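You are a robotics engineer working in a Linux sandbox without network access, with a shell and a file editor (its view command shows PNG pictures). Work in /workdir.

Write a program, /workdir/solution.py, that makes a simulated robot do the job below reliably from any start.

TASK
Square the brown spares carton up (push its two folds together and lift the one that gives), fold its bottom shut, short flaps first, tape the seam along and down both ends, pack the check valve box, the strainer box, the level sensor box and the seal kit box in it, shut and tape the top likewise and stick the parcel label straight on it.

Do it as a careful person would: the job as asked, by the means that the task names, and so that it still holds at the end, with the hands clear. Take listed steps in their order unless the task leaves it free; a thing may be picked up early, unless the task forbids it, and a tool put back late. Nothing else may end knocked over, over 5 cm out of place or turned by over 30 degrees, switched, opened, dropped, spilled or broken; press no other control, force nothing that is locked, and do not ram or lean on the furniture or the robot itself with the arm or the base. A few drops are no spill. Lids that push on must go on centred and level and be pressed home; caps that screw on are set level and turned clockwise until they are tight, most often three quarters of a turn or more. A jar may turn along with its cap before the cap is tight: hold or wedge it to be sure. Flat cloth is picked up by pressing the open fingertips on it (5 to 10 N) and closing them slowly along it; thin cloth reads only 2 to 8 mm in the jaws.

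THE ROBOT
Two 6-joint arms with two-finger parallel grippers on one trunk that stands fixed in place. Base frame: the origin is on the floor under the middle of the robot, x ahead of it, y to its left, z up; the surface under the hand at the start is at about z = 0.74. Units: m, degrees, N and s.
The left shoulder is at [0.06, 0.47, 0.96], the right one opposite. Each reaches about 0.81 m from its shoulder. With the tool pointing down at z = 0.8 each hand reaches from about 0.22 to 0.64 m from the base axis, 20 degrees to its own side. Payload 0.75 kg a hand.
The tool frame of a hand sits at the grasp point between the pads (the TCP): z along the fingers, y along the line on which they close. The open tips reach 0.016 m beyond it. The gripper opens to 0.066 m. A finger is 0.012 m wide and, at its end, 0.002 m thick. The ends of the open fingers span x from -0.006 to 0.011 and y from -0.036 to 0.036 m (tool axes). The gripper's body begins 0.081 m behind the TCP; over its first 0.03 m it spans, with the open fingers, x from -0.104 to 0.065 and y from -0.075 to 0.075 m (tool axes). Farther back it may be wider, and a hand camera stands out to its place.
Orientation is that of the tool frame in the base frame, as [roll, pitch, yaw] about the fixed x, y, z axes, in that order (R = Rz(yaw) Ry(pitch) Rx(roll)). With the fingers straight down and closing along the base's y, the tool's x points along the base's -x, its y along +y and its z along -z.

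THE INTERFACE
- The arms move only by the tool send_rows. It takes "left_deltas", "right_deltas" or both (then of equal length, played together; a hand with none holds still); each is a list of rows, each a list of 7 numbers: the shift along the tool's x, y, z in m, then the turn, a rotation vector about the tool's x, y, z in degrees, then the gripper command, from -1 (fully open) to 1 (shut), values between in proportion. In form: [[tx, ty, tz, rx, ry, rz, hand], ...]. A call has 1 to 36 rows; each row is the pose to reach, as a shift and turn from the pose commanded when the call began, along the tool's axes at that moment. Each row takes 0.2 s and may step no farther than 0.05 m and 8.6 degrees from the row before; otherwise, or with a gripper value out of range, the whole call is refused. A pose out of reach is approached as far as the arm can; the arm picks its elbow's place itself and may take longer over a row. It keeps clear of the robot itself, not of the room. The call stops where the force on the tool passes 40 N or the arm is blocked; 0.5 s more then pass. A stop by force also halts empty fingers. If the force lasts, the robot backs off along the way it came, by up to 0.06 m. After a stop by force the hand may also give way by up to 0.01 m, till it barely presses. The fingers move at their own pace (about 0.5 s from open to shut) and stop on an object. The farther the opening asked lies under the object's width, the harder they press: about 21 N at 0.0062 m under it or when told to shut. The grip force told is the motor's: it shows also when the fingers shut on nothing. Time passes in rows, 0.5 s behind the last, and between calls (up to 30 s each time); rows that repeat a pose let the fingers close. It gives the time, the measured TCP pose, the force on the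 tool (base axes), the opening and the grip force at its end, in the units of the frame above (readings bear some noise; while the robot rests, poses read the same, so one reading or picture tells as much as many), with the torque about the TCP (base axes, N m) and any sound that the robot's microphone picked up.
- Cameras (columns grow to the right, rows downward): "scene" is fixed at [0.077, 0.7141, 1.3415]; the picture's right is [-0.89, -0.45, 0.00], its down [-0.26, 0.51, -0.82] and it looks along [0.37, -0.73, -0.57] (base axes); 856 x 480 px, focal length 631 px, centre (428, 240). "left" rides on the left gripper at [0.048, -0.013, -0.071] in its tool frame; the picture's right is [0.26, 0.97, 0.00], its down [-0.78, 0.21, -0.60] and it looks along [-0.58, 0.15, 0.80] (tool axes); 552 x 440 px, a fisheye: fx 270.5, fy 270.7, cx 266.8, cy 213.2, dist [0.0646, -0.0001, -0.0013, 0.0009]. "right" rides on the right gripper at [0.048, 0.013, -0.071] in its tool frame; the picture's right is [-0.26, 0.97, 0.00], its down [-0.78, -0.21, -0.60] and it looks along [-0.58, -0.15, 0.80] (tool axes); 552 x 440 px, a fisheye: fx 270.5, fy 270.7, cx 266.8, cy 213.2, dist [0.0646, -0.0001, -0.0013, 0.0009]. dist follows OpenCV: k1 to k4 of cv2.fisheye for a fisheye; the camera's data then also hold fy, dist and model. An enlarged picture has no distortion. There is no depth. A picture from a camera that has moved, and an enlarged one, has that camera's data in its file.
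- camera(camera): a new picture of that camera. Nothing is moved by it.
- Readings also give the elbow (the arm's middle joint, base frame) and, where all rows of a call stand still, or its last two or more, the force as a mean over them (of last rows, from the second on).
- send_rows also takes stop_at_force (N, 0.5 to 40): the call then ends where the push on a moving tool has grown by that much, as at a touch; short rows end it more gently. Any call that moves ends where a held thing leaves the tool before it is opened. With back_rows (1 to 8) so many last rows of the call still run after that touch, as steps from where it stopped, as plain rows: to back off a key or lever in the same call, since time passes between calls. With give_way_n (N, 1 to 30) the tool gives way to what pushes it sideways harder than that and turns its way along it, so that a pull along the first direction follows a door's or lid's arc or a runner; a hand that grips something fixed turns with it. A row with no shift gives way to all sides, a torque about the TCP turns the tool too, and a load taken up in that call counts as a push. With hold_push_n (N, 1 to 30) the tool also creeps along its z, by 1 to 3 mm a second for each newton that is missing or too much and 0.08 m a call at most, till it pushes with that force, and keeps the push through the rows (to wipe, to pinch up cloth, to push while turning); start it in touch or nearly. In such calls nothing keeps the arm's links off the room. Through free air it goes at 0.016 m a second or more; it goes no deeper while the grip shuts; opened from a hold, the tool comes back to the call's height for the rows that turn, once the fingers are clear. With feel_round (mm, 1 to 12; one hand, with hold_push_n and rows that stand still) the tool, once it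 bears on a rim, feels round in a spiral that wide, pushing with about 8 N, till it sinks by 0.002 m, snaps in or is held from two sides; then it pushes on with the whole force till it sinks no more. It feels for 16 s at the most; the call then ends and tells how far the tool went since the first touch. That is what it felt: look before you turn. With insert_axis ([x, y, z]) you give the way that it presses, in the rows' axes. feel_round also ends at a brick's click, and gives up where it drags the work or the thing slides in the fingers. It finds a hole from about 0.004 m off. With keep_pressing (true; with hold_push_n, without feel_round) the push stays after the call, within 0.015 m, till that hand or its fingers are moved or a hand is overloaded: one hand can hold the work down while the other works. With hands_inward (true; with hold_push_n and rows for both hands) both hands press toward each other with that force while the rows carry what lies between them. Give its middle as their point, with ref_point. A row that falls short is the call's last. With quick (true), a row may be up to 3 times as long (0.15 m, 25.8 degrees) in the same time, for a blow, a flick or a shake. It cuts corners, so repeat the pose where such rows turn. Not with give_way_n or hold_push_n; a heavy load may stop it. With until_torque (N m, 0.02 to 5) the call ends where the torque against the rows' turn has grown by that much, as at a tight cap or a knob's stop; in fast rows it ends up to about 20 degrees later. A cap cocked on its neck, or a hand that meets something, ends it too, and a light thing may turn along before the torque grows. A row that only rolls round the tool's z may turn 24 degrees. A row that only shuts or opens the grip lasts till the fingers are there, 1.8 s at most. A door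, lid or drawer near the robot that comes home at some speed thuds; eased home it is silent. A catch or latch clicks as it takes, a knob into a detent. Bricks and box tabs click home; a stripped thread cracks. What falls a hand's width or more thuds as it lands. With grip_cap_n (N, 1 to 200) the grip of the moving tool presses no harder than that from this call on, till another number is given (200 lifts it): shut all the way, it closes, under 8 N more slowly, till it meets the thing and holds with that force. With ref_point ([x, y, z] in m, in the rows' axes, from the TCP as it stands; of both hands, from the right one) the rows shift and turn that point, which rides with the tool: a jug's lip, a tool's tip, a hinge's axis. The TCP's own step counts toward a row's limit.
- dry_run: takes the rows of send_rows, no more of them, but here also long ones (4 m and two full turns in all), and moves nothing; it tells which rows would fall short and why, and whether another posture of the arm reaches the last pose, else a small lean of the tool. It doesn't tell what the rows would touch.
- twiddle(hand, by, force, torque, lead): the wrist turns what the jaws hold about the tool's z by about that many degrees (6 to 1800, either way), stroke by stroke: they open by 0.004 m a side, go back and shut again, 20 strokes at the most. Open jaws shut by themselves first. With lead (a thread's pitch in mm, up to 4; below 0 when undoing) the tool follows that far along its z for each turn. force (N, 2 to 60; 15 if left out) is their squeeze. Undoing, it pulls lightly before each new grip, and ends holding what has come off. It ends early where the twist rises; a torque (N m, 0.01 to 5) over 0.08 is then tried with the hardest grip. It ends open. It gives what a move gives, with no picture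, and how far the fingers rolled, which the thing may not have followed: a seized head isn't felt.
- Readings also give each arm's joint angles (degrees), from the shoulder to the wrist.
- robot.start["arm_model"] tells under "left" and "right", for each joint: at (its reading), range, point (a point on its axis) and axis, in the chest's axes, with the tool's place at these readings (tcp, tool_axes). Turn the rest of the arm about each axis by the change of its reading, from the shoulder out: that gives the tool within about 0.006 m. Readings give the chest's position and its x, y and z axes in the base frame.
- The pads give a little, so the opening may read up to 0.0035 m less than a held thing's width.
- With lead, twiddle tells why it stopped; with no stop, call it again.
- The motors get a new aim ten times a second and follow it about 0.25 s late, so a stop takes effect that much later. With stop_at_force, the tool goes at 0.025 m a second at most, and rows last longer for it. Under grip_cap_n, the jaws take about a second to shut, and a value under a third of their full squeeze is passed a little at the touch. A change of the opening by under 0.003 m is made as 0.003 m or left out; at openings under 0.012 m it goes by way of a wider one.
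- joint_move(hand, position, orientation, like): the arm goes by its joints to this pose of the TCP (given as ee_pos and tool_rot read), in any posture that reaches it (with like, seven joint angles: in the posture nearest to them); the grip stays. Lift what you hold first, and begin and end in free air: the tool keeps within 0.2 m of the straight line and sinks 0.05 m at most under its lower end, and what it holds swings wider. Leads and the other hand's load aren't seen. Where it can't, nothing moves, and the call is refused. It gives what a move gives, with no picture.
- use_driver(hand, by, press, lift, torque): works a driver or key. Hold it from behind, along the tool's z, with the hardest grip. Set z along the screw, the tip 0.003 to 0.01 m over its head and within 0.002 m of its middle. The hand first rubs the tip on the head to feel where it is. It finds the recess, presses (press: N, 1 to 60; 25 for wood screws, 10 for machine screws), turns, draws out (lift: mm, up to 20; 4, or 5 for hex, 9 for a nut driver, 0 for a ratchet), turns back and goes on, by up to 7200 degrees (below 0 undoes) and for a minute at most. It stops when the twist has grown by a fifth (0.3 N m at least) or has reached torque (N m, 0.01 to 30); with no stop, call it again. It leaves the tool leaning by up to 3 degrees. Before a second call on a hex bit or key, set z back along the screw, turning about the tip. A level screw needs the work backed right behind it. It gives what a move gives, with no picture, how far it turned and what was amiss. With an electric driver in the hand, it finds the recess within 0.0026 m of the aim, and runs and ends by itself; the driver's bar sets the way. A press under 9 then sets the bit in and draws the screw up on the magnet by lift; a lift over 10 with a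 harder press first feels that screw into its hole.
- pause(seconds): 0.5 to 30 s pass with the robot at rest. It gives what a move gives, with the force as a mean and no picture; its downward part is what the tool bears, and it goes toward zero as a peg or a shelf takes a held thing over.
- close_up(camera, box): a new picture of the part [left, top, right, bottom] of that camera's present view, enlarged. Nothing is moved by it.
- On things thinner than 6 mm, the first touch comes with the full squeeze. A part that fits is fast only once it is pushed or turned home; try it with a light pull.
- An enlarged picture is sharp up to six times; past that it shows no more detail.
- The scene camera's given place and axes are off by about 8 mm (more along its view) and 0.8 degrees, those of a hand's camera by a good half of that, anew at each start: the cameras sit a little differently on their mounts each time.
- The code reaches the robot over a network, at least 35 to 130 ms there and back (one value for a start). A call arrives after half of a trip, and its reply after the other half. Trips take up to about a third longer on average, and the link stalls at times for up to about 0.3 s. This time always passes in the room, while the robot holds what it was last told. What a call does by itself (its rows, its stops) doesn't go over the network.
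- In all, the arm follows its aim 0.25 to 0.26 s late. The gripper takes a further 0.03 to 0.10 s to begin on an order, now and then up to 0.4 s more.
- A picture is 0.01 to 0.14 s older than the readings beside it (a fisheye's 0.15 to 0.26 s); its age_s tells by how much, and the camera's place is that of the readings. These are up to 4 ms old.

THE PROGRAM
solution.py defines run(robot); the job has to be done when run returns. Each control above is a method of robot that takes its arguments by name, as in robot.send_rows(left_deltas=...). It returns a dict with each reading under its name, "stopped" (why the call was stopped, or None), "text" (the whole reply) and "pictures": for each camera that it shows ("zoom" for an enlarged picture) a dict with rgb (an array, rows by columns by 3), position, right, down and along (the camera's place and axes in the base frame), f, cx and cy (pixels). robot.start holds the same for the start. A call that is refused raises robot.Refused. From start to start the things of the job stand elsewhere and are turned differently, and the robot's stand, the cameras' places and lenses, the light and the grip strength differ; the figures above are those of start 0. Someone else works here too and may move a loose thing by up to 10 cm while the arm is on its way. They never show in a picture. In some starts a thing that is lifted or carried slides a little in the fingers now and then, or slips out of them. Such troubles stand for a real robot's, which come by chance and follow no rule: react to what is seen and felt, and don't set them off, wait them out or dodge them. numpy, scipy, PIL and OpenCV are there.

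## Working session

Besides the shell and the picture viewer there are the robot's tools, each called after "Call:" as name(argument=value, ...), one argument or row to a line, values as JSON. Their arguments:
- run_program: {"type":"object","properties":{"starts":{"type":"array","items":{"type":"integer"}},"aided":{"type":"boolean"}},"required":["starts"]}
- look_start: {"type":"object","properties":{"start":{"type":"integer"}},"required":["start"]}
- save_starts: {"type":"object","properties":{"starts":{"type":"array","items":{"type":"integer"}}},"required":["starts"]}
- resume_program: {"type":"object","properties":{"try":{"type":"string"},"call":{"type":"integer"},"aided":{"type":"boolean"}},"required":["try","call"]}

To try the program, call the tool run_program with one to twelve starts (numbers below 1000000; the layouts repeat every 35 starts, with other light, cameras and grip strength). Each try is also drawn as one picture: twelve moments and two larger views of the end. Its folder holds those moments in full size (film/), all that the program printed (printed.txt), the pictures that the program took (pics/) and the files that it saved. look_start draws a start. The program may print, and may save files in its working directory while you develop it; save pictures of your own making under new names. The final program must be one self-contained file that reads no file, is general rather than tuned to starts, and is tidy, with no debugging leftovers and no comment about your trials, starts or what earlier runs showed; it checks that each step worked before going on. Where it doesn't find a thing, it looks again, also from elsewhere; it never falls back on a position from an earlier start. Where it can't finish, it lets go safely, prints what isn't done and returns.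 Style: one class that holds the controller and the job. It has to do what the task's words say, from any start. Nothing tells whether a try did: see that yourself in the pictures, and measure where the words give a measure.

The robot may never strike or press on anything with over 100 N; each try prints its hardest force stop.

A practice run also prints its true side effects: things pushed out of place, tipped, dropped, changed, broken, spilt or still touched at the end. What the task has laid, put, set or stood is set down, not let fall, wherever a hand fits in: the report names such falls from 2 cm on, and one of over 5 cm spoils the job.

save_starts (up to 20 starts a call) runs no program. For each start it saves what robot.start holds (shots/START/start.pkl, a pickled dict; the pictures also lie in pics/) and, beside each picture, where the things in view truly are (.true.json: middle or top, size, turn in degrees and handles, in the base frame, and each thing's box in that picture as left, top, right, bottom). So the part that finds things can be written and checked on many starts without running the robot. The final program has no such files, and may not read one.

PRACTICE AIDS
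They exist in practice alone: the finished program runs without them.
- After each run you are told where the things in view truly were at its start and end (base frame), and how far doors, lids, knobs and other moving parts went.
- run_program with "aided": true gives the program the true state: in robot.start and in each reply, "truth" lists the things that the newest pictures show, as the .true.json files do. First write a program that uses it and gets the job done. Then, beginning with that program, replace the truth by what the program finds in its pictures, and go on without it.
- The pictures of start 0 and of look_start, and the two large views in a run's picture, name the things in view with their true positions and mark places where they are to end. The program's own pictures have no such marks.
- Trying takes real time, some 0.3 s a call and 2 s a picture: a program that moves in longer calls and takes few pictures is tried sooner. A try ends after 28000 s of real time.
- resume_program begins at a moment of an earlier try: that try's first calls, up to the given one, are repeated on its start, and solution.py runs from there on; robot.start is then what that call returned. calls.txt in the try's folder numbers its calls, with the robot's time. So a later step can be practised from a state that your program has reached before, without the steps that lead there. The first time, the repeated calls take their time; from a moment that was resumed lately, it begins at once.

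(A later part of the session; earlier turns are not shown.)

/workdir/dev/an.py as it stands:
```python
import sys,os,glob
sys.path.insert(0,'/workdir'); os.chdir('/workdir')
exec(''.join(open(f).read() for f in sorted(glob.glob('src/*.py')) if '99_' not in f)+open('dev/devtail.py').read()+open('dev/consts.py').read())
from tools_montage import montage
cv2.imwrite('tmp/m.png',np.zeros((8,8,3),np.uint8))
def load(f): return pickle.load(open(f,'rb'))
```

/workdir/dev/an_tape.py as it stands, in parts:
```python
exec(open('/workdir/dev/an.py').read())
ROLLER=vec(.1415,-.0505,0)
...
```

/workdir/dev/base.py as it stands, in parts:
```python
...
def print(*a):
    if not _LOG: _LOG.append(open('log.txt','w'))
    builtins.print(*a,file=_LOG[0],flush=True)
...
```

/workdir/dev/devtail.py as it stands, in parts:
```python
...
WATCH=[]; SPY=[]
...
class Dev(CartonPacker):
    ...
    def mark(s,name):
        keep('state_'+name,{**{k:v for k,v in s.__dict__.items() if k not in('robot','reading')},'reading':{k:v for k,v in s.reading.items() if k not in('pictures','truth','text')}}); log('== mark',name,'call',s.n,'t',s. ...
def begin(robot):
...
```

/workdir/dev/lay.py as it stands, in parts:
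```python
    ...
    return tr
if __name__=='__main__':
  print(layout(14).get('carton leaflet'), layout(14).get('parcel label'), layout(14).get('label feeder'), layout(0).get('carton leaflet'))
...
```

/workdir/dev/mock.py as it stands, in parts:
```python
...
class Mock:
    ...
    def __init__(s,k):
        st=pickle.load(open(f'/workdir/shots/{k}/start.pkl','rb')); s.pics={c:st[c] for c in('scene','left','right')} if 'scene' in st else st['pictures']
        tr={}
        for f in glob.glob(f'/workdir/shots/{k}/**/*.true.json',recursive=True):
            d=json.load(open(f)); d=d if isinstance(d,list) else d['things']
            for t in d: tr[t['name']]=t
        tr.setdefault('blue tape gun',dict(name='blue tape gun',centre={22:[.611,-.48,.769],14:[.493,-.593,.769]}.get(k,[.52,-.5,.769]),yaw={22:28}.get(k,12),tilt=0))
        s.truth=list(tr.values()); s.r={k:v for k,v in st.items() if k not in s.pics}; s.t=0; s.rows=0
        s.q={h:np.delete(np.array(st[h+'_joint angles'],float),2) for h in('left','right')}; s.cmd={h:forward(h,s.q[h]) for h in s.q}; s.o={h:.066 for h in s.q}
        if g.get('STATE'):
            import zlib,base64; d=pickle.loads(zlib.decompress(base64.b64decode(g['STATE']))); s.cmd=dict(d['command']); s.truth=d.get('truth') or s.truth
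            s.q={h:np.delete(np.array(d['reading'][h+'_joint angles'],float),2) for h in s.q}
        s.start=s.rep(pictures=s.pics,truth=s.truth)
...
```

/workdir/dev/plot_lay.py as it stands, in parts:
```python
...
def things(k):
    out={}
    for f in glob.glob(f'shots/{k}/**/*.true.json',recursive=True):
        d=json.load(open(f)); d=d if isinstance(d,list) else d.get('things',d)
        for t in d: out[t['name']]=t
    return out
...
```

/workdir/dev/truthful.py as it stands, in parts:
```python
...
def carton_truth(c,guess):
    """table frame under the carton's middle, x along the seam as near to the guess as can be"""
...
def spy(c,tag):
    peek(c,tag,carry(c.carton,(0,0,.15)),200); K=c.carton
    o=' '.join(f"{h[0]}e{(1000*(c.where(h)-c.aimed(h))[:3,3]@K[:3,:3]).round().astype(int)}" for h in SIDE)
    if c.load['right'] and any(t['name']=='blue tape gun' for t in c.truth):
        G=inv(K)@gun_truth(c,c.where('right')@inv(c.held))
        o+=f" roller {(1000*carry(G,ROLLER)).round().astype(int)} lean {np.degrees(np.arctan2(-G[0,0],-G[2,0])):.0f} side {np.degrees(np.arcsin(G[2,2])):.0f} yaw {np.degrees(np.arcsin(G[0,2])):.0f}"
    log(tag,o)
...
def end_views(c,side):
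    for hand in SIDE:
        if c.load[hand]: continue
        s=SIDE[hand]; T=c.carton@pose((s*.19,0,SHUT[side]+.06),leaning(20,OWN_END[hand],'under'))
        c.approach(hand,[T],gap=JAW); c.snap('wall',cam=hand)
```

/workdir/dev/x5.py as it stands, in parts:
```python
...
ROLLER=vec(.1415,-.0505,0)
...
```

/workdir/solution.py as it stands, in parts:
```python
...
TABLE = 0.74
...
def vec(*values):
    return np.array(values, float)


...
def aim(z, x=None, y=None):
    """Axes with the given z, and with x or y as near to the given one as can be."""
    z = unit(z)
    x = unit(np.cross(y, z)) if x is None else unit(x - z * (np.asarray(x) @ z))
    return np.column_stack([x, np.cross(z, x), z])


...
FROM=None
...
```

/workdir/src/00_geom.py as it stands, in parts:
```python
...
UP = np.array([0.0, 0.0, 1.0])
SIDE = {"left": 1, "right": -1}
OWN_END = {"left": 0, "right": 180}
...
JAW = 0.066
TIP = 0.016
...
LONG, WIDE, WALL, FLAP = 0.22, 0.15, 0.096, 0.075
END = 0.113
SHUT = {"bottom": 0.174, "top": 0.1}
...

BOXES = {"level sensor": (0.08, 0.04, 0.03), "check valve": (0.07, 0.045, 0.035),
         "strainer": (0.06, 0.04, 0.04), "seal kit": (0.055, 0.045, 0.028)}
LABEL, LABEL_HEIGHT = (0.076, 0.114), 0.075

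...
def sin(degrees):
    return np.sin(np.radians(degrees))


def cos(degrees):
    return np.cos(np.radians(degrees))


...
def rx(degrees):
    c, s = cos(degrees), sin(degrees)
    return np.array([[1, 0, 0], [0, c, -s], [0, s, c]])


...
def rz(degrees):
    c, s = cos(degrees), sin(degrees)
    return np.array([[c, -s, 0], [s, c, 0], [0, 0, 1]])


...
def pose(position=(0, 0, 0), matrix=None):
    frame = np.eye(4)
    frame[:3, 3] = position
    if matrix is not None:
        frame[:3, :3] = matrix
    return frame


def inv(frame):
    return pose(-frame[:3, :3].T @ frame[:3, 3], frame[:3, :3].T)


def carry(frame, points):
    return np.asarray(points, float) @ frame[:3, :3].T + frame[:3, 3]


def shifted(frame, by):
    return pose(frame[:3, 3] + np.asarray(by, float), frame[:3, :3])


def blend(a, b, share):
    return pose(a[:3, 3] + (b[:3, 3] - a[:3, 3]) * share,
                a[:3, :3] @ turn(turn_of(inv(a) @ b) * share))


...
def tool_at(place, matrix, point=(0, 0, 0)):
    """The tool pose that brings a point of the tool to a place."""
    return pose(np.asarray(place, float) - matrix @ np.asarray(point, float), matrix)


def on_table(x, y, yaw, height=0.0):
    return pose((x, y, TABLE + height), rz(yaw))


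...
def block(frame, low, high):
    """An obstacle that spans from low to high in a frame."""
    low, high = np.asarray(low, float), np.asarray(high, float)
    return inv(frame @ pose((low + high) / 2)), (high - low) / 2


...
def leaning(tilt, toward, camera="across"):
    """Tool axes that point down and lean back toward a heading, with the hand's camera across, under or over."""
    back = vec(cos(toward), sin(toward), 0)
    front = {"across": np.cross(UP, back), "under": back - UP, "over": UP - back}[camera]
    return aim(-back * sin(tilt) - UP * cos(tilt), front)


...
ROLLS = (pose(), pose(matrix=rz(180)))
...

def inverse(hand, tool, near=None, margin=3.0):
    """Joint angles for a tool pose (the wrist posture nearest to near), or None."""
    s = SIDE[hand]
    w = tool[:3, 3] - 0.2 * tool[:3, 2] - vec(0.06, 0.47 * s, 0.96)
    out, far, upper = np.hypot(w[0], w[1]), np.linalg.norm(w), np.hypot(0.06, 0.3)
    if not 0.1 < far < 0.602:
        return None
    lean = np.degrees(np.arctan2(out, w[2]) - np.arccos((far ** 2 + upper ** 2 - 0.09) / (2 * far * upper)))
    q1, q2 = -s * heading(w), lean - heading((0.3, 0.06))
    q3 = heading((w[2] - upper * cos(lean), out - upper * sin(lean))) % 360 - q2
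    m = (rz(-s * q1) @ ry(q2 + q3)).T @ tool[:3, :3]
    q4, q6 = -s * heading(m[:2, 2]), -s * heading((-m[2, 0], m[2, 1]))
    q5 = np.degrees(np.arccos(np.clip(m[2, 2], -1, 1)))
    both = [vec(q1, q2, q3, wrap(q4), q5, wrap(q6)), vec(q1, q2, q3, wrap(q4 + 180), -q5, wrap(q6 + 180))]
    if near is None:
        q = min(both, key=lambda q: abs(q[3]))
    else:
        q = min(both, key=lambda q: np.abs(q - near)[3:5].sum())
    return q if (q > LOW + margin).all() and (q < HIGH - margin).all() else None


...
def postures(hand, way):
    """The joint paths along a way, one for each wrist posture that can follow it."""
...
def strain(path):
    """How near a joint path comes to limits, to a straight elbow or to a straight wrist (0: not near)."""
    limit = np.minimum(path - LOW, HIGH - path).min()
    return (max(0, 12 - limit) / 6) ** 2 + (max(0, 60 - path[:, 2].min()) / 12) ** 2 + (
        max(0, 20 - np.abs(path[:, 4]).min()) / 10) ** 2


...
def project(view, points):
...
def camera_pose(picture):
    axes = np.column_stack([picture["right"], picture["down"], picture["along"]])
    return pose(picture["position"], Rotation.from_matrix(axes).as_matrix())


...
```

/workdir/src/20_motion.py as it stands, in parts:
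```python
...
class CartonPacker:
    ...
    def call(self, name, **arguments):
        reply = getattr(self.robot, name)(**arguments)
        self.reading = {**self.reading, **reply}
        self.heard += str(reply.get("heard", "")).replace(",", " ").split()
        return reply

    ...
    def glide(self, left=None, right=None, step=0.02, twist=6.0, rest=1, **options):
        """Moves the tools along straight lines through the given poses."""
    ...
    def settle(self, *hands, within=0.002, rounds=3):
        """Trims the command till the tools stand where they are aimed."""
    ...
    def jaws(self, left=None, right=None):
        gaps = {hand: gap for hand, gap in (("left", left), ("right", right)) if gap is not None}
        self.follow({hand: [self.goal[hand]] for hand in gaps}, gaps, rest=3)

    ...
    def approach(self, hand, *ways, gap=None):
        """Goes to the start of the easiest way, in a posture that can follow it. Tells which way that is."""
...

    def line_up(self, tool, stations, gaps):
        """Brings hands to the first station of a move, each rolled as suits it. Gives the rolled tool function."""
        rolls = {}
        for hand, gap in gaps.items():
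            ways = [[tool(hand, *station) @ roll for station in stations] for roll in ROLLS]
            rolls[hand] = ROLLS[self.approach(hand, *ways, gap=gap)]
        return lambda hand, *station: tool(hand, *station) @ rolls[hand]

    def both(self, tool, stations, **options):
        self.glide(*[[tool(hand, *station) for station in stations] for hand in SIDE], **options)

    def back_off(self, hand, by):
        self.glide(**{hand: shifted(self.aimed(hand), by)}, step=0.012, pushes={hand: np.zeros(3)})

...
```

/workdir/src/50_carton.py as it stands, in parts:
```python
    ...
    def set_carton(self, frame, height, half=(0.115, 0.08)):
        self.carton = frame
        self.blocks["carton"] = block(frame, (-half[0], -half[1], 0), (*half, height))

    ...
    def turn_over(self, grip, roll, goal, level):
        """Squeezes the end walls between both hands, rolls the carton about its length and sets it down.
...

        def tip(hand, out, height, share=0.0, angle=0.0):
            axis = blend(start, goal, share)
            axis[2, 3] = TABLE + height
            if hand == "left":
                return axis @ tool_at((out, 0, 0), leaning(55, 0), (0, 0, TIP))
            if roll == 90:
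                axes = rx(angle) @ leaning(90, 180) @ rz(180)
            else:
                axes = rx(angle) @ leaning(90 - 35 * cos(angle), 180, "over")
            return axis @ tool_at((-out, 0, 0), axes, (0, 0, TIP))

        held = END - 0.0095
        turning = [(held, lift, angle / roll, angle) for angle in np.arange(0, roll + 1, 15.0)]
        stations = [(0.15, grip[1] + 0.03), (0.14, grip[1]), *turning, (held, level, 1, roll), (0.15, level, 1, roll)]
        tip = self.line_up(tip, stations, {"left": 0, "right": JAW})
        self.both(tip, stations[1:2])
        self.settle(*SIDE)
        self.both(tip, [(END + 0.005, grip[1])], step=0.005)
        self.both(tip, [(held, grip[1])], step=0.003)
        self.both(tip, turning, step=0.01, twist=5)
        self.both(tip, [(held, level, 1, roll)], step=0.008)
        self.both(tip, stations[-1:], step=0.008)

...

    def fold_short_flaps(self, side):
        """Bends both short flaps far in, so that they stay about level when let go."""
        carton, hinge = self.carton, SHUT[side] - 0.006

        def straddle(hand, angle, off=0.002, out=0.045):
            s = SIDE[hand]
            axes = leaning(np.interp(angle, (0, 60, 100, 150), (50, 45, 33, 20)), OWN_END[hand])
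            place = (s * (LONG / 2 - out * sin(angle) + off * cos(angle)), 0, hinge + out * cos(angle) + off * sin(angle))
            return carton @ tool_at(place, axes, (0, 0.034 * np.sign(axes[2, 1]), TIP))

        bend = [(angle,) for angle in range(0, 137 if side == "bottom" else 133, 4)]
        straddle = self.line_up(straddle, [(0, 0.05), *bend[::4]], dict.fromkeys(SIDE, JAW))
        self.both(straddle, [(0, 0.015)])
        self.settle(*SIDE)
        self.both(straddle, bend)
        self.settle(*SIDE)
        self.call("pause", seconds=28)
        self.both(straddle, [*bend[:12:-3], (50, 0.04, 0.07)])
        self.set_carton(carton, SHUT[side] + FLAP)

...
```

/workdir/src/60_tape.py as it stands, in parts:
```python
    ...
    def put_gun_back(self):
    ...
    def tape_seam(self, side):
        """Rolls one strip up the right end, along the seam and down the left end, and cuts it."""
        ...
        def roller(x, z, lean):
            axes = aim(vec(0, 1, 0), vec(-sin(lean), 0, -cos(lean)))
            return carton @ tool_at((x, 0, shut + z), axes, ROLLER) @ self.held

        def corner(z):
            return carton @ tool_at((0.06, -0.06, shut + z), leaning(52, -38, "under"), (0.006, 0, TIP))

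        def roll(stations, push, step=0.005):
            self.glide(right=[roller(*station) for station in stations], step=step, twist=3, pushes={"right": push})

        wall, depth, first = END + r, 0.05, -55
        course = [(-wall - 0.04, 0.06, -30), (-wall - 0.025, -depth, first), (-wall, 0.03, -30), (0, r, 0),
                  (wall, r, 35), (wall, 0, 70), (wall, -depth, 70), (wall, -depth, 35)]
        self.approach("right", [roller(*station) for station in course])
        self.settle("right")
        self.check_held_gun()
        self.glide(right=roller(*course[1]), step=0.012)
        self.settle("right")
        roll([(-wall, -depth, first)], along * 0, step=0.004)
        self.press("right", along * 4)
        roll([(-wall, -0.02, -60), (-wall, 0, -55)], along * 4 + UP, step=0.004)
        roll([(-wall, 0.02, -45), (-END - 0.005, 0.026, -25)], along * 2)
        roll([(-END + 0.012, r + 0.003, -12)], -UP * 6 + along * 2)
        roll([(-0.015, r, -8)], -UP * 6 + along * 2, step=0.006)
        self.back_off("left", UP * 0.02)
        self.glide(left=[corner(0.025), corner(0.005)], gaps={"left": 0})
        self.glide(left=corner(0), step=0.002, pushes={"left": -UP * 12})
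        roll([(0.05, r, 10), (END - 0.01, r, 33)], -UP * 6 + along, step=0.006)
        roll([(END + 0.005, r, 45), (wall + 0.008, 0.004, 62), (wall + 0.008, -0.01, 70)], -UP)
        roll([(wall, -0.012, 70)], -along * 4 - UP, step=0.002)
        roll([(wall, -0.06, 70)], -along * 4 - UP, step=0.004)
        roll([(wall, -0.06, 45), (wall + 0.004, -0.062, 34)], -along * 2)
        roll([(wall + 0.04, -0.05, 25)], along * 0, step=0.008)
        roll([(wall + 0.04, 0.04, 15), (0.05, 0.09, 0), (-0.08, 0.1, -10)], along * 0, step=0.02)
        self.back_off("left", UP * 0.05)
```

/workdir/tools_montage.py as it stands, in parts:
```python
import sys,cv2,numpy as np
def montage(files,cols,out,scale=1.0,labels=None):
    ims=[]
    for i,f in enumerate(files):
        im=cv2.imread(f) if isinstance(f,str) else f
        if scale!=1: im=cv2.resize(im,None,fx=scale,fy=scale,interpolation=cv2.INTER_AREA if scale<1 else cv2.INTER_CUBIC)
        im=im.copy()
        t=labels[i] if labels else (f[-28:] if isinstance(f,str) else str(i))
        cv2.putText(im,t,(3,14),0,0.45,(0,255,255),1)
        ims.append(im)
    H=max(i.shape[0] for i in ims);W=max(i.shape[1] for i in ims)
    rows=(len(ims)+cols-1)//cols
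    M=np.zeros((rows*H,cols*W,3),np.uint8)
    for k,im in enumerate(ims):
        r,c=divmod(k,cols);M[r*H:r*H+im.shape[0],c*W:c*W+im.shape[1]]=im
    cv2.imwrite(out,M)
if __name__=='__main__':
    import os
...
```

View /workdir/tmp/m.png

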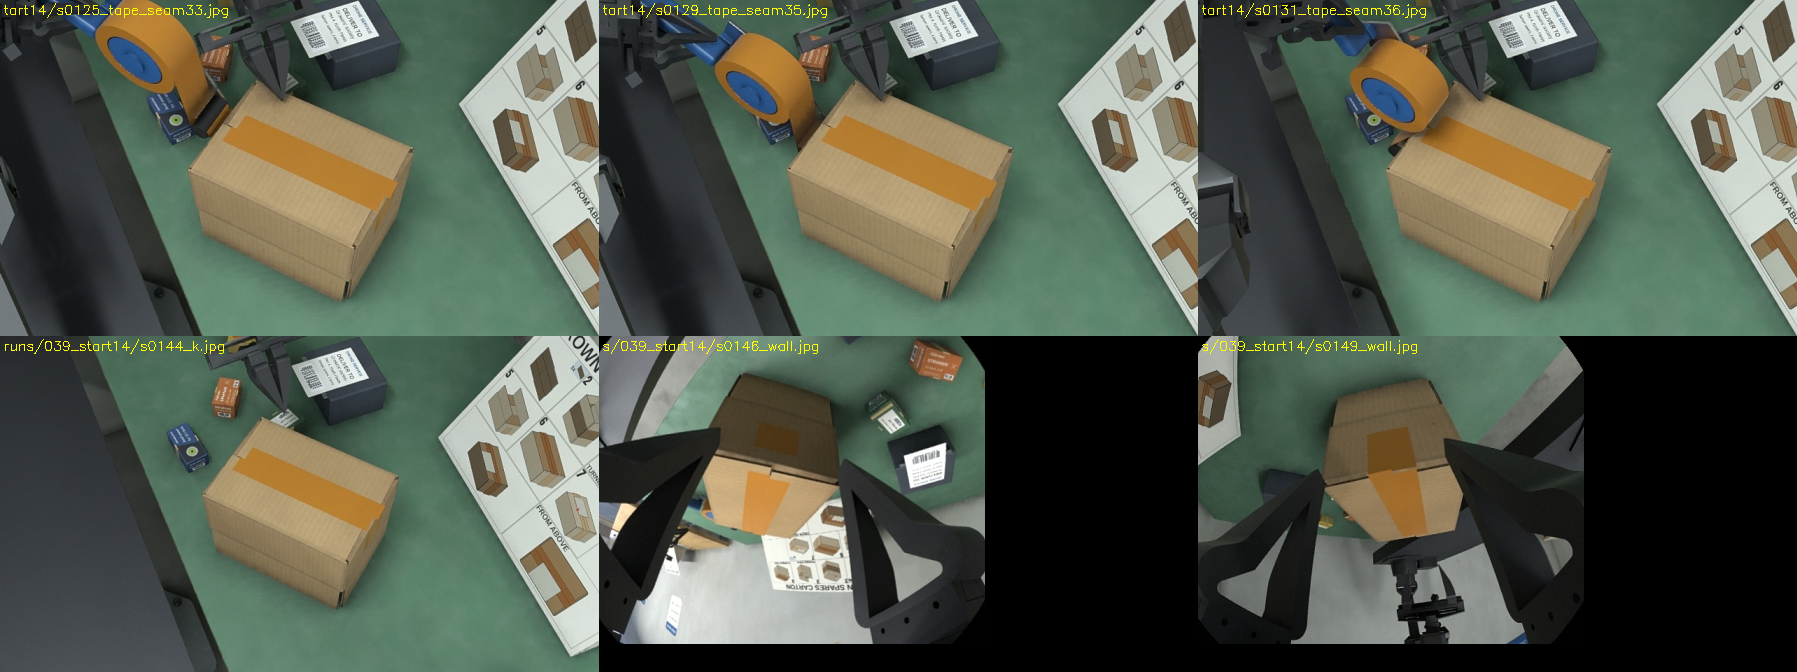

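```bash
cd /workdir
python3 - <<'E'
s=open('src/60_tape.py').read()
s=s.replace("(wall, r, 35), (wall, 0, 70), (wall, -depth, 70), (wall, -depth, 35)]","(wall, r, 40), (wall, 0, last), (wall, -depth, last), (wall, -depth, 35)]")
s=s.replace("wall, depth, first = END + r, 0.05, -55","wall, depth, first, last = END + r, 0.05, -55, 82")
old=s[s.index("        roll([(0.05, r, 10)"):s.index("        roll([(wall + 0.04, -0.05, 25)]")]
new='''        roll([(0.05, r, 10), (END - 0.01, r, 32), (END + 0.006, r, 38)], -UP * 6 + along * 2, step=0.006)
        roll([(wall + 0.008, 0.008, 60), (wall + 0.012, -0.002, last)], -UP)
        roll([(wall, -0.006, last)], -along * 4 - UP, step=0.002)
        roll([(wall, -0.06, last)], -along * 4 - UP, step=0.004)
        roll([(wall, -0.066, 50), (wall - 0.004, -0.07, 34)], -along * 4)
'''
s=s.replace(old,new)
open('src/60_tape.py','w').write(s)
s=open('src/50_carton.py').read()
s=s.replace("+ 0.04\n\n        def tip","+ 0.045\n\n        def tip")
s=s.replace('''    def fold_short_flaps(self''','''    def splay_long_flaps(self):
        """Bends both long top flaps outward, to make room for a hand."""
        carton, hinge = self.carton, SHUT["top"] - 0.0025

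        def finger(hand, angle, off=0.004, out=0.056):
            s = SIDE[hand]
            place = (0, s * (0.073 + out * sin(angle) - off * cos(angle)), hinge + out * cos(angle) + off * sin(angle))
            return carton @ tool_at(place, leaning(48, OWN_END[hand], "under"), (0, 0, TIP))

        bend = [(angle,) for angle in range(0, 76, 5)]
        finger = self.line_up(finger, [(0, 0.025, 0.13), *bend[::3]], dict.fromkeys(SIDE, 0))
        self.both(finger, [(0, 0.022)], step=0.012)
        self.settle(*SIDE)
        self.both(finger, bend, step=0.008)
        self.settle(*SIDE)
        self.call("pause", seconds=10)
        self.both(finger, [*bend[:3:-2], (15, 0.015, 0.07), (5, 0.02, 0.13)])
        self.set_carton(carton, SHUT["top"] + FLAP, (0.115, 0.125))

    def fold_short_flaps(self''')
open('src/50_carton.py','w').write(s)
g=open('src/00_geom.py').read()
old=g[g.index('BOXES = {'):g.index('LABEL, LABEL_HEIGHT')]
g=g.replace(old,'''# The boxes in packing order, and where each goes in the carton.
BOXES = {"check valve": (0.07, 0.045, 0.035), "strainer": (0.06, 0.04, 0.04),
         "level sensor": (0.08, 0.04, 0.03), "seal kit": (0.055, 0.045, 0.028)}
SLOTS = {"check valve": (-0.057, -0.03), "strainer": (0.022, -0.032),
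         "level sensor": (-0.056, 0.032), "seal kit": (0.023, 0.03)}
''')
open('src/00_geom.py','w').write(g)
E
cat > src/55_boxes.py <<'E'
    # ---- boxes

    def set_box(self, name, frame):
        half = np.array(BOXES[name]) / 2
        self.things[name], self.blocks[name] = frame, block(frame, -half, half)

    def take_box(self, name, tilt, along):
        """Picks a box up across its width, along from its middle. Gives the tool's pose in the box's frame."""
        size = BOXES[name]
        held = pose((along, 0, size[2] / 2 - 0.005), leaning(tilt, 0, "under"))
        grips = [self.things[name] @ roll @ held for roll in ROLLS]
        del self.blocks[name]
        grip = grips[self.approach("left", *[[shifted(grip, UP * 0.09), grip] for grip in grips], gap=JAW)]
        self.glide(left=shifted(grip, UP * 0.04))
        self.settle("left")
        self.glide(left=grip, step=0.008)
        self.settle("left")
        self.jaws(left=0)
        corners = [(x, y, -size[2] / 2) for x in (-size[0] / 2, size[0] / 2) for y in (-size[1] / 2, size[1] / 2)]
        self.cargo["left"] = carry(inv(held), corners)
        self.back_off("left", UP * 0.1)
        return held

    def pack(self, name):
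        size, (x, y) = BOXES[name], SLOTS[name]
        held = self.take_box(name, *((28, 0.022) if x < 0 else (15, -0.014)))

        def slot(rise, share=1.0):
            return self.carton @ pose((x, y * share, 0.016 + size[2] / 2 + rise), rx(11 * np.sign(y))) @ held

        self.approach("left", [slot(0.19), slot(0)])
        self.glide(left=slot(0.11))
        self.settle("left")
        self.glide(left=slot(0.04), step=0.01)
        self.settle("left")
        self.glide(left=slot(0), step=0.005)
        self.jaws(left=size[1] + 0.007)
        self.cargo["left"] = np.zeros((0, 3))
        self.glide(left=[slot(0.04, 0.85), slot(0.19, 0.6)], step=0.012)

E
cat > dev/y1.py <<'E'
TAPE=on_table(.405,-.18,130); PACK=on_table(.37,-.05,103); WATCH[:]=['box']
def run(robot):
    c=begin(robot); SPY[:]=[spy]
    if FROM=='gun':
        WATCH[:]=[]; c.tape_seam('bottom'); c.mark('taped'); SPY[:]=[]
        c.put_gun_back(); c.set_carton(carton_truth(c,c.carton),.174); end_views(c,'bottom'); c.mark('back')
    SPY[:]=[spy]
    P=on_table(.385,-.105,100)
    c.turn_over((0,.12),180,P,.06); c.set_carton(carton_truth(c,P),.175); c.mark('flipped')
    c.splay_long_flaps(); c.set_carton(carton_truth(c,P),.175,(.115,.125)); c.mark('splayed')
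E
./mk dev/y1.py 039_start14 gun && time timeout 250 python3 dev/mock.py 14 && cat tmp/mock/log.txt | cut -c1-150 | tail -3
```

```text
resume call 99
14 FAILED                  ~~~~~~~~~~~^^^^^^^^^^
  File "solution.py", line 858, in tape_seam
    self.approach("right", [roller(*station) for station in course])
    ~~~~~~~~~~~~~^^^^^^^^^^^^^^^^^^^^^^^^^^^^^^^^^^^^^^^^^^^^^^^^^^^
  File "solution.py", line 573, in approach
    raise Trouble(f"the {hand} hand cannot work at {ways[0][-1][:3, 3].round(3)}")
<run_path>.Trouble: the right hand cannot work at [ 0.29  -0.014  1.04 ]

    [123] wall C=[0.308, -0.104, 0.864] yaw -97.0 tilt 90 bbf=0 bw=92 fbf=0 lbf=85 ltf=-0 lw=88 rbf=83 rtf=-0 rw=88
    [126] wall C=[0.308, -0.104, 0.864] yaw -97.0 tilt 90 bbf=0 bw=92 fbf=0 lbf=85 ltf=-0 lw=88 rbf=83 rtf=-0 rw=88
== mark back call 126 t 186.2000000000001 wall 0
real	0m0.588s
user	0m0.627s
sys	0m0.074s
```

```bash
cd /workdir && cat > dev/an_t4.py <<'E'
exec(open('/workdir/dev/an.py').read())
held=pose((-0.045, -0.009, -0.010), aim(vec(cos(36), 0, -sin(36)), vec(1, 0, 0)))
r=.012; wall=END+r
def roller(K,shut,x,z,lean): return K@tool_at((x,0,shut+z),aim(vec(0,1,0),vec(-sin(lean),0,-cos(lean))),ROLLER)@held
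def course(last): return [(-wall-.04,.06,-30),(-wall-.025,-.05,-55),(-wall,0,-55),(-wall,.026,-25),(0,r,0),(END+.006,r,38),(wall+.008,.008,60),(wall+.012,-.002,last),(wall,-.06,last),(wall,-.07,34),(wall+.04,-.05,25),(wall+.04,.04,15)]
def rep(K,shut,last):
    for st in course(last):
        T=roller(K,shut,*st); w=T[:3,3]-.2*T[:3,2]-vec(.06,-.47,.96); q=inverse('right',T,None,-360)
        print(np.round(st,3),'%.3f'%np.linalg.norm(w),None if q is None else q.round())
if __name__=='__main__':
  rep(on_table(.405,-.18,127),.174,82)
  for shut in(.174,.1):
    out=[]
    for s in range(110,150,4):
      best=None
      for x in np.arange(.3,.5,.01):
        for y in np.arange(-.3,-.05,.01):
            K=on_table(x,y,s); W=[roller(K,shut,*st) for st in course(82)]
            d=max(np.linalg.norm(T[:3,3]-.2*T[:3,2]-vec(.06,-.47,.96)) for T in W)
            if d<.565 and (best is None or x*cos(s-90)+y*sin(s-90)>best[0]): best=(x*cos(s-90)+y*sin(s-90),x,y,d,W)
      if best:
        P=postures('right',best[4]); print(shut,s,np.round(best[1:4],3),[(round(strain(p),1),p.min(0).round(),p.max(0).round()) for p in P])
E
timeout 300 python3 dev/an_t4.py
```

```text
[ -0.165   0.06  -30.   ] 0.572 [ -9.  29.  50.  45.  91. -30.]
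[ -0.15  -0.05 -55.  ] 0.558 [-15.  49.  57.  61.  91. -41.]
[ -0.125   0.    -55.   ] 0.548 [-13.  41.  62.  61.  91. -38.]
[ -0.125   0.026 -25.   ] 0.526 [ -3.  17.  71.  41.  78. -35.]
[0.    0.012 0.   ] 0.465 [34. -3. 91.  2. 56. -4.]
[ 0.119  0.012 38.   ] 0.542 [ 80.  23.  65. -50.  87.  31.]
[ 0.133  0.008 60.   ] 0.582 [ 89.  45.  44. -66. 101.  23.]
[ 0.137 -0.002 82.   ] 0.608 None
[ 0.125 -0.06  82.   ] 0.597 [ 92.  70.  32. -79. 107.  19.]
[ 0.125 -0.07  34.   ] 0.501 [ 79.  22.  80. -49.  75.  43.]
[ 0.165 -0.05  25.   ] 0.513 [ 78.  19.  76. -42.  74.  41.]
[ 0.165  0.04  15.   ] 0.539 [ 72.  13.  66. -31.  79.  30.]
0.174 114 [ 0.4   -0.3    0.565] [(np.float64(0.3), array([-34., -16.,  54., -76.,  56., -50.]), array([ 85.,  57., 105.,  59., 111.,  51.]))]
0.174 118 [ 0.42  -0.28   0.564] [(np.float64(0.2), array([-29., -11.,  54., -77.,  55., -45.]), array([ 86.,  56., 100.,  60., 108.,  48.]))]
0.174 122 [ 0.4   -0.26   0.561] [(np.float64(0.1), array([-26., -13.,  56., -76.,  55., -46.]), array([ 90.,  55., 102.,  59., 109.,  49.]))]
0.174 126 [ 0.39  -0.23   0.565] [(np.float64(0.3), array([-21., -11.,  54., -77.,  55., -45.]), array([ 94.,  57., 100.,  60., 108.,  48.]))]
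0.174 130 [ 0.37  -0.21   0.563] [(np.float64(0.2), array([-17., -12.,  55., -77.,  55., -45.]), array([ 98.,  56., 101.,  60., 108.,  49.]))]
0.174 134 [ 0.35  -0.19   0.562] [(np.float64(0.2), array([-13., -12.,  55., -76.,  55., -45.]), array([102.,  56., 101.,  60., 109.,  49.]))]
0.174 138 [ 0.33  -0.17   0.562] [(np.float64(0.2), array([ -9., -12.,  55., -77.,  55., -45.]), array([106.,  56., 101.,  60., 109.,  49.]))]
0.174 142 [ 0.31  -0.15   0.564] [(np.float64(0.2), array([ -5., -12.,  54., -77.,  55., -45.]), array([110.,  56., 101.,  60., 108.,  49.]))]
0.1 114 [ 0.4   -0.3    0.564] [(np.float64(1.9), array([-34., -15.,  54., -73.,  41., -58.]), array([ 85.,  66., 118.,  59., 109.,  61.]))]
0.1 118 [ 0.43  -0.28   0.563] [(np.float64(1.8), array([-28.,  -8.,  55., -75.,  41., -51.]), array([ 85.,  66., 111.,  60., 105.,  58.]))]
0.1 122 [ 0.42  -0.26   0.564] [(np.float64(1.4), array([-25.,  -8.,  54., -75.,  41., -51.]), array([ 88.,  65., 111.,  59., 105.,  58.]))]
0.1 126 [ 0.4   -0.23   0.564] [(np.float64(1.9), array([-20.,  -8.,  54., -75.,  41., -51.]), array([ 93.,  66., 111.,  60., 105.,  58.]))]
0.1 130 [ 0.38  -0.21   0.561] [(np.float64(1.5), array([-17.,  -9.,  56., -75.,  41., -52.]), array([ 97.,  65., 112.,  59., 106.,  58.]))]
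0.1 134 [ 0.36  -0.19   0.559] [(np.float64(1.4), array([-13.,  -9.,  57., -74.,  41., -52.]), array([101.,  65., 113.,  59., 106.,  58.]))]
0.1 138 [ 0.34  -0.17   0.559] [(np.float64(1.3), array([ -9.,  -9.,  57., -74.,  41., -52.]), array([105.,  65., 113.,  59., 106.,  58.]))]
0.1 142 [ 0.32 -0.15  0.56] [(np.float64(1.4), array([ -5.,  -9.,  56., -75.,  41., -52.]), array([109.,  65., 112.,  59., 105.,  58.]))]
0.1 146 [ 0.3   -0.13   0.561] [(np.float64(1.6), array([ -1.,  -8.,  56., -75.,  41., -51.]), array([113.,  65., 111.,  59., 105.,  58.]))]
```

```bash
cd /workdir && cat > dev/plot_top.py <<'E'
exec(open('/workdir/dev/an.py').read())
def scene(k):
    st=load(f'shots/{k}/start.pkl'); p=st['scene'] if 'scene' in st else st['pictures']['scene']
    v={key:p[key] for key in('rgb','f','cx','cy')}; v['pose']=camera_pose(p); return v
if __name__=='__main__':
  S=210; ims=[]
  for k in range(35):
    v=scene(k); ys,xs=np.meshgrid(np.arange(.75,-.85,-1/S),np.arange(1.0,.1,-1/S)); P=np.dstack([xs,ys,xs*0+TABLE])
    u=project(v,P).astype(np.float32); im=cv2.remap(v['rgb'][...,::-1].copy(),u[...,0],u[...,1],cv2.INTER_LINEAR)
    for x in(.2,.3,.4): r=int((1-x)*S); im[r,::3]=(0,255,255)
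    for y in(.4,0,-.4): c=int((.75-y)*S); im[::3,c]=(0,255,255)
    cv2.putText(im,str(k),(4,16),0,.5,(0,0,255),2); ims.append(im)
  ims.append(ims[0]*0); cv2.imwrite('tmp/m.png',np.vstack([np.hstack(ims[i:i+6]) for i in range(0,36,6)]))
E
timeout 200 python3 dev/plot_top.py
```

```text
(no output)
```

View /workdir/tmp/m.png

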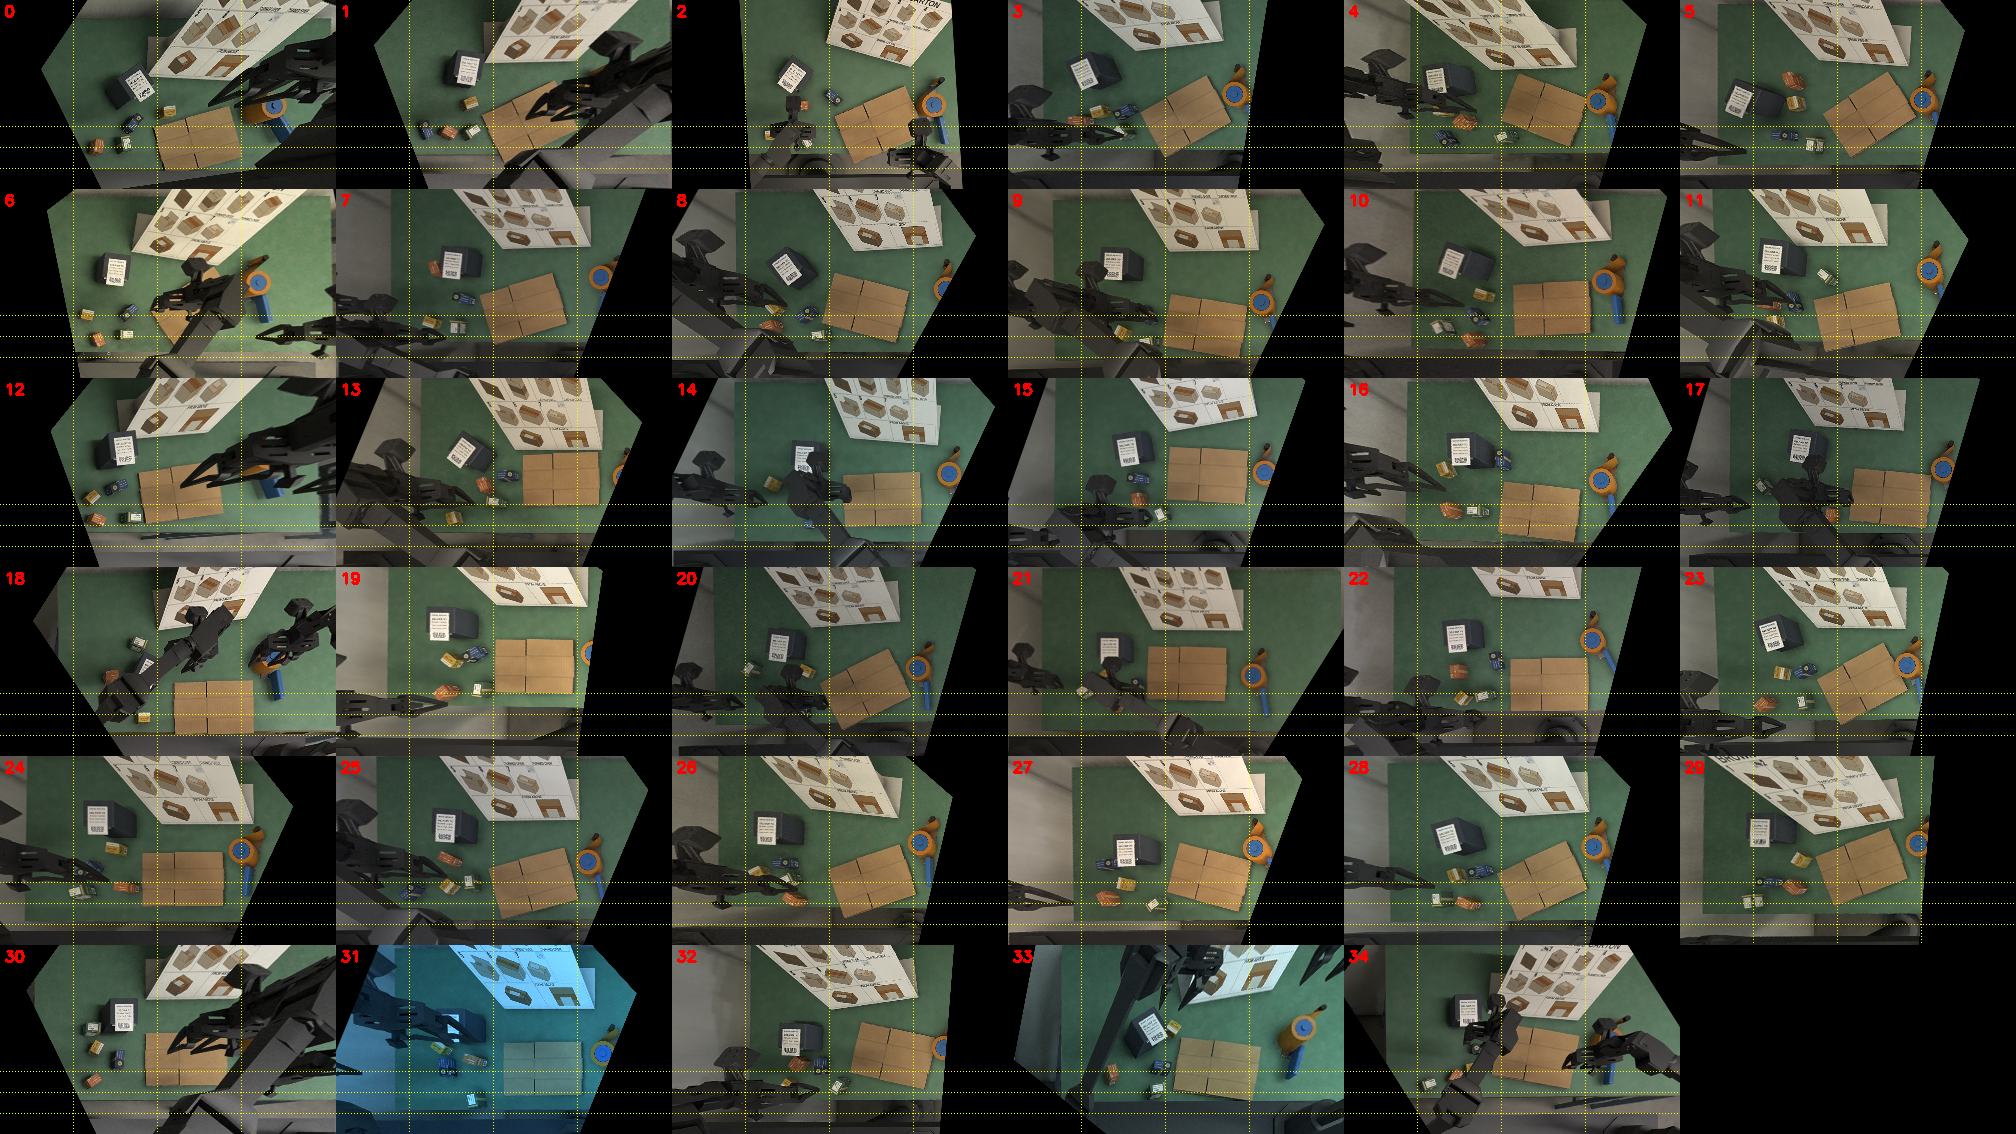

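```bash
cd /workdir && python3 - <<'E'
s=open('src/60_tape.py').read()
old=s[s.index("            axes = aim(vec(0, 1, 0), vec(-sin(lean)"):s.index("        def corner(z)")]
new='''            axes = aim(vec(0, 1, 0), vec(-sin(lean), 0, -cos(lean)))
            for slant in np.arange(0, 12, 0.5) * np.sign(lean):
                tool = carton @ tool_at((x, 0, shut + z), rz(slant) @ axes, ROLLER) @ self.held
                if stretch("right", tool) < 0.58:
                    break
            return tool

'''
s=s.replace(old,new)
open('src/60_tape.py','w').write(s)
g=open('src/00_geom.py').read()
g=g.replace('''def inverse(hand''','''def stretch(hand, tool):
    """How far the wrist is from the shoulder."""
    return np.linalg.norm(tool[:3, 3] - 0.2 * tool[:3, 2] - vec(0.06, 0.47 * SIDE[hand], 0.96))


def inverse(hand''')
open('src/00_geom.py','w').write(g)
E
./mk dev/y1.py 039_start14 gun && time timeout 250 python3 dev/mock.py 14 && cat tmp/mock/log.txt | cut -c1-150 | tail -3
```

```text
resume call 99
14 FAILED     ~~~~~~~~~~^^^^^^^^^^^^^^^^^^^^^^^^^^^^^^^^^^^^^^^^^^^^^^^^^^^^^^^^^^^^^^^^^^^^^^^^^^^^^^^
  File "solution.py", line 921, in glide
    super().glide(*a,**k)
    ~~~~~~~~~~~~~^^^^^^^^
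  File "solution.py", line 478, in glide
    raise Trouble(f"the {hand} hand cannot reach {poses[-1][:3, 3].round(3)}")
<run_path>.Trouble: the left hand cannot reach [0.365 0.01  0.914]

    [133] wall C=[0.342, -0.224, 0.864] yaw -53.0 tilt 90 bbf=90 bw=93 fbf=90 ftf=-1 lbf=90 ltf=-0 lw=87 rbf=90 rw=87
    [136] wall C=[0.342, -0.224, 0.864] yaw -53.0 tilt 90 bbf=90 bw=93 fbf=90 ftf=-1 lbf=90 ltf=-0 lw=87 rbf=90 rw=87
== mark back call 136 t 112.79999999999997 wall 0
real	0m1.202s
user	0m1.226s
sys	0m0.083s
```

```bash
cd /workdir && cat > dev/an_t5.py <<'E'
exec(open('/workdir/dev/an.py').read())
A=on_table(.405,-.18,127); B=on_table(.385,-.105,100)
for tilt in(35,45,55,65):
  for cam in('across','under'):
    for r in ROLLS:
        way=[blend(A,B,s)@tool_at((x,0,z),leaning(tilt,0,cam),(0,0,TIP))@r for x,z,s in((.15,.15,0),(.1,.12,0),(.1,.165,0),(.1,.165,1),(.1,.06,1),(.15,.06,1))]
        print(tilt,cam,int(r[0,0]),[(round(float(strain(p)),1),p.min(0).round().astype(int).tolist(),p.max(0).round().astype(int).tolist()) for p in postures('left',way)])
E
timeout 300 python3 dev/an_t5.py
```

```text
35 across 1 [(0.0, [48, 25, 69, -16, 23, 12], [67, 40, 105, 53, 40, 115])]
35 across -1 [(0.7, [48, 25, 69, -16, 23, -168], [67, 40, 105, 53, 40, -65])]
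35 under 1 [(0.0, [48, 25, 69, -16, 23, -78], [67, 40, 105, 53, 40, 25])]
35 under -1 []
45 across 1 [(0.1, [45, 23, 81, -39, 17, -29], [68, 37, 112, 93, 28, 138])]
45 across -1 []
45 under 1 [(0.1, [45, 23, 81, -39, 17, -119], [68, 37, 112, 93, 28, 48])]
45 under -1 []
55 across 1 [(3.0, [43, 23, 90, 76, -14, -56], [69, 37, 116, 118, 34, 24])]
55 across -1 [(3.0, [43, 23, 90, -104, -34, -56], [69, 37, 116, -62, 14, 24])]
55 under 1 [(3.0, [43, 23, 90, 76, -14, -146], [69, 37, 116, 118, 34, -66]), (3.0, [43, 23, 90, -104, -34, 34], [69, 37, 116, -62, 14, 114])]
55 under -1 [(3.0, [43, 23, 90, 76, -14, 34], [69, 37, 116, 118, 34, 114]), (3.0, [43, 23, 90, -104, -34, -146], [69, 37, 116, -62, 14, -66])]
65 across 1 [(0.1, [42, 25, 96, -66, -47, 50], [70, 41, 118, 48, -16, 136])]
65 across -1 [(0.1, [42, 25, 96, -66, -47, -130], [70, 41, 118, 48, -16, -44])]
65 under 1 [(0.1, [42, 25, 96, -66, -47, -40], [70, 41, 118, 48, -16, 46])]
65 under -1 []
```

```bash
cd /workdir && python3 - <<'E'
s=open('src/20_motion.py').read()
old=s[s.index('    def line_up(self'):s.index('    def both(self')]
new='''    def line_up(self, tool, stations, gaps, styles=({},)):
        """Brings hands to the first station of a move, each in the style and roll that suit it best.

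        tool(hand, *station, **style) gives a pose; the result is that function with the choices made.
        """
        options, chosen = [(style, roll) for style in styles for roll in ROLLS], {}
        for hand, gap in gaps.items():
            ways = [[tool(hand, *station, **style) @ roll for station in stations] for style, roll in options]
            chosen[hand] = options[self.approach(hand, *ways, gap=gap)]
        return lambda hand, *station: tool(hand, *station, **chosen[hand][0]) @ chosen[hand][1]

'''
s=s.replace(old,new)
open('src/20_motion.py','w').write(s)
s=open('src/50_carton.py').read()
s=s.replace("def tip(hand, out, height, share=0.0, angle=0.0):","def tip(hand, out, height, share=0.0, angle=0.0, pivot=(55, 0)):")
s=s.replace("leaning(55, 0), (0, 0, TIP))","leaning(*pivot), (0, 0, TIP))")
s=s.replace('''        tip = self.line_up(tip, stations, {"left": 0, "right": JAW})''','''        styles = [{"pivot": (tilt, toward, camera)} for tilt, camera in ((55, "across"), (62, "under"))
                  for toward in (0, -22, 22)]
        tip = self.line_up(tip, stations, {"left": 0, "right": JAW}, styles)''')
open('src/50_carton.py','w').write(s)
E
./mk dev/y1.py 039_start14 gun && time timeout 250 python3 dev/mock.py 14 && cat tmp/mock/log.txt | cut -c1-150 | tail -3
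```

```text
resume call 99
14 ok t=173
== mark flipped call 147 t 143.39999999999995 wall 0
    [156] k C=[0.342, -0.224, 0.864] yaw -53.0 tilt 90 bbf=90 bw=93 fbf=90 ftf=-1 lbf=90 ltf=-0 lw=87 rbf=90 rw=87
== mark splayed call 156 t 173.39999999999992 wall 0
real	0m1.483s
user	0m1.583s
sys	0m0.075s
```

Call:
resume_program(
  try="039_start14",
  call=99,
  aided=true,
)

```text
start 14: the program crashed; ended at 347 s after 64 calls; force stops 2, the hardest at 43 N; side effects: pk carton right is still touched; picture: runs/040_start14/film.png
truly, at the start (base frame, m): brown spares carton middle [0.417, -0.181, 0.742], turned -88.0 degrees; check valve box middle [0.47, 0.027, 0.757], turned -165.0 degrees; brown spares carton inside top [0.375, -0.183, 0.818], turned -88.0 degrees; strainer box middle [0.405, 0.126, 0.76], turned 55.0 degrees; level sensor box middle [0.302, 0.059, 0.755], turned 96.0 degrees; seal kit box middle [0.488, 0.253, 0.754], turned 151.0 degrees; parcel label middle [0.577, 0.062, 0.815], turned -93.0 degrees; brown spares carton left bottom flap middle [0.333, -0.149, 0.748], turned to 0.0 degrees (shut 90.0, open 0.0); brown spares carton left wall middle [0.415, -0.146, 0.748], turned to 2.0 degrees (shut 90.0, open 0.0); brown spares carton front bottom flap middle [0.33, -0.185, 0.742], turned to 0.0 degrees (shut 90.0, open 0.0); brown spares carton left top flap middle [0.498, -0.143, 0.748], turned to 0.0 degrees (shut 90.0, open 0.0); brown spares carton front top flap middle [0.503, -0.178, 0.742], turned to 0.0 degrees (shut 90.0, open 0.0); brown spares carton back bottom flap middle [0.336, -0.334, 0.751], turned to 0.0 degrees (shut 90.0, open 0.0); brown spares carton back wall middle [0.422, -0.331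, 0.751], turned to 178.0 degrees (shut 90.0, open 0.0); brown spares carton back top flap middle [0.508, -0.328, 0.751], turned to 0.0 degrees (shut 90.0, open 0.0); label feeder middle [0.603, 0.061, 0.777], turned -93.0 degrees
truly, at the end (base frame, m): brown spares carton middle [0.308, -0.112, 0.864], turned -83.0 degrees; check valve box middle [0.477, 0.034, 0.757], turned -166.0 degrees; brown spares carton inside top [0.384, -0.103, 0.906], turned -83.0 degrees; strainer box middle [0.405, 0.127, 0.76], turned 55.0 degrees; level sensor box middle [0.302, 0.059, 0.755], turned 96.0 degrees; seal kit box middle [0.488, 0.253, 0.754], turned 151.0 degrees; parcel label middle [0.577, 0.062, 0.815], turned -93.0 degrees; brown spares carton left wall middle [0.371, 0.005, 0.864], turned to 87.4 degrees (shut 90.0, open 0.0); brown spares carton right wall middle [0.398, -0.217, 0.864], turned to 87.4 degrees (shut 90.0, open 0.0); brown spares carton right bottom flap middle [0.395, -0.179, 0.908], turned to 89.9 degrees (shut 90.0, open 0.0); brown spares carton left bottom flap middle [0.374, -0.033, 0.908], turned to 89.9 degrees (shut 90.0, open 0.0); brown spares carton left top flap middle [0.371, 0.005, 0.782], turned to -0.0 degrees (shut 90.0, open 0.0); brown spares carton back bottom flap middle [0.423, -0.104, 0.912], turned to 90.2 degrees (shut 90.0, open 0.0); brown spares carton front bottom flap middle [0.346, -0.107, 0.912], turned to 90.2 degrees (shut 90.0, open 0.0); brown spares carton right top flap middle [0.398, -0.217, 0.781], turned to -0.0 degrees (shut 90.0, open 0.0); brown spares carton back wall middle [0.461, -0.099, 0.864], turned to 92.6 degrees (shut 90.0, open 0.0)
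truly, parts that move: brown spares carton left bottom flap turns from 90 (shut) to 0 (open) degrees: 0 at the start, 0 to 90 on the way, 89.9 at the end; brown spares carton left wall turns from 90 (shut) to 0 (open) degrees: 2 at the start, 2 to 88.8 on the way, 87.4 at the end; brown spares carton front bottom flap turns from 90 (shut) to 0 (open) degrees: 0 at the start, 0 to 90.3 on the way, 90.2 at the end; brown spares carton left top flap turns from 90 (shut) to 0 (open) degrees: 0 at the start, 0 to 0 on the way, -0 at the end; brown spares carton front top flap turns from 90 (shut) to 0 (open) degrees: 0 at the start, -1 to 0.9 on the way, 0.9 at the end; brown spares carton back bottom flap turns from 90 (shut) to 0 (open) degrees: 0 at the start, 0 to 90.3 on the way, 90.2 at the end; brown spares carton back wall turns from 90 (shut) to 0 (open) degrees: 178 at the start, 91.2 to 178 on the way, 92.6 at the end; brown spares carton back top flap turns from 90 (shut) to 0 (open) degrees: 0 at the start, -0.3 to 1.6 on the way, -0.3 at the end
Traceback (most recent call last):
  File "solution.py", line 1020, in run
    c.turn_over((0,.12),180,P,.06); c.set_carton(carton_truth(c,P),.175); c.mark('flipped')
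    ~~~~~~~~~~~^^^^^^^^^^^^^^^^^^^
  File "solution.py", line 689, in turn_over
    self.both(tip, [(held, level, 1, roll)], step=0.008)
    ~~~~~~~~~^^^^^^^^^^^^^^^^^^^^^^^^^^^^^^^^^^^^^^^^^^^
  File "solution.py", line 595, in both
    self.glide(*[[tool(hand, *station) for station in stations] for hand in SIDE], **options)
    ~~~~~~~~~~^^^^^^^^^^^^^^^^^^^^^^^^^^^^^^^^^^^^^^^^^^^^^^^^^^^^^^^^^^^^^^^^^^^^^^^^^^^^^^^
  File "solution.py", line 926, in glide
    super().glide(*a,**k)
    ~~~~~~~~~~~~~^^^^^^^^
  File "solution.py", line 479, in glide
    self.follow(paths, rest=rest, **options)
    ~~~~~~~~~~~^^^^^^^^^^^^^^^^^^^^^^^^^^^^^
  File "solution.py", line 437, in follow
    raise Trouble(stopped)
<run_path>.Trouble: stopped in row 5 (right hand): the force on the tool passed its limit at 43 N (the readings are from after the stop); the commanded pose is now the measured one
```

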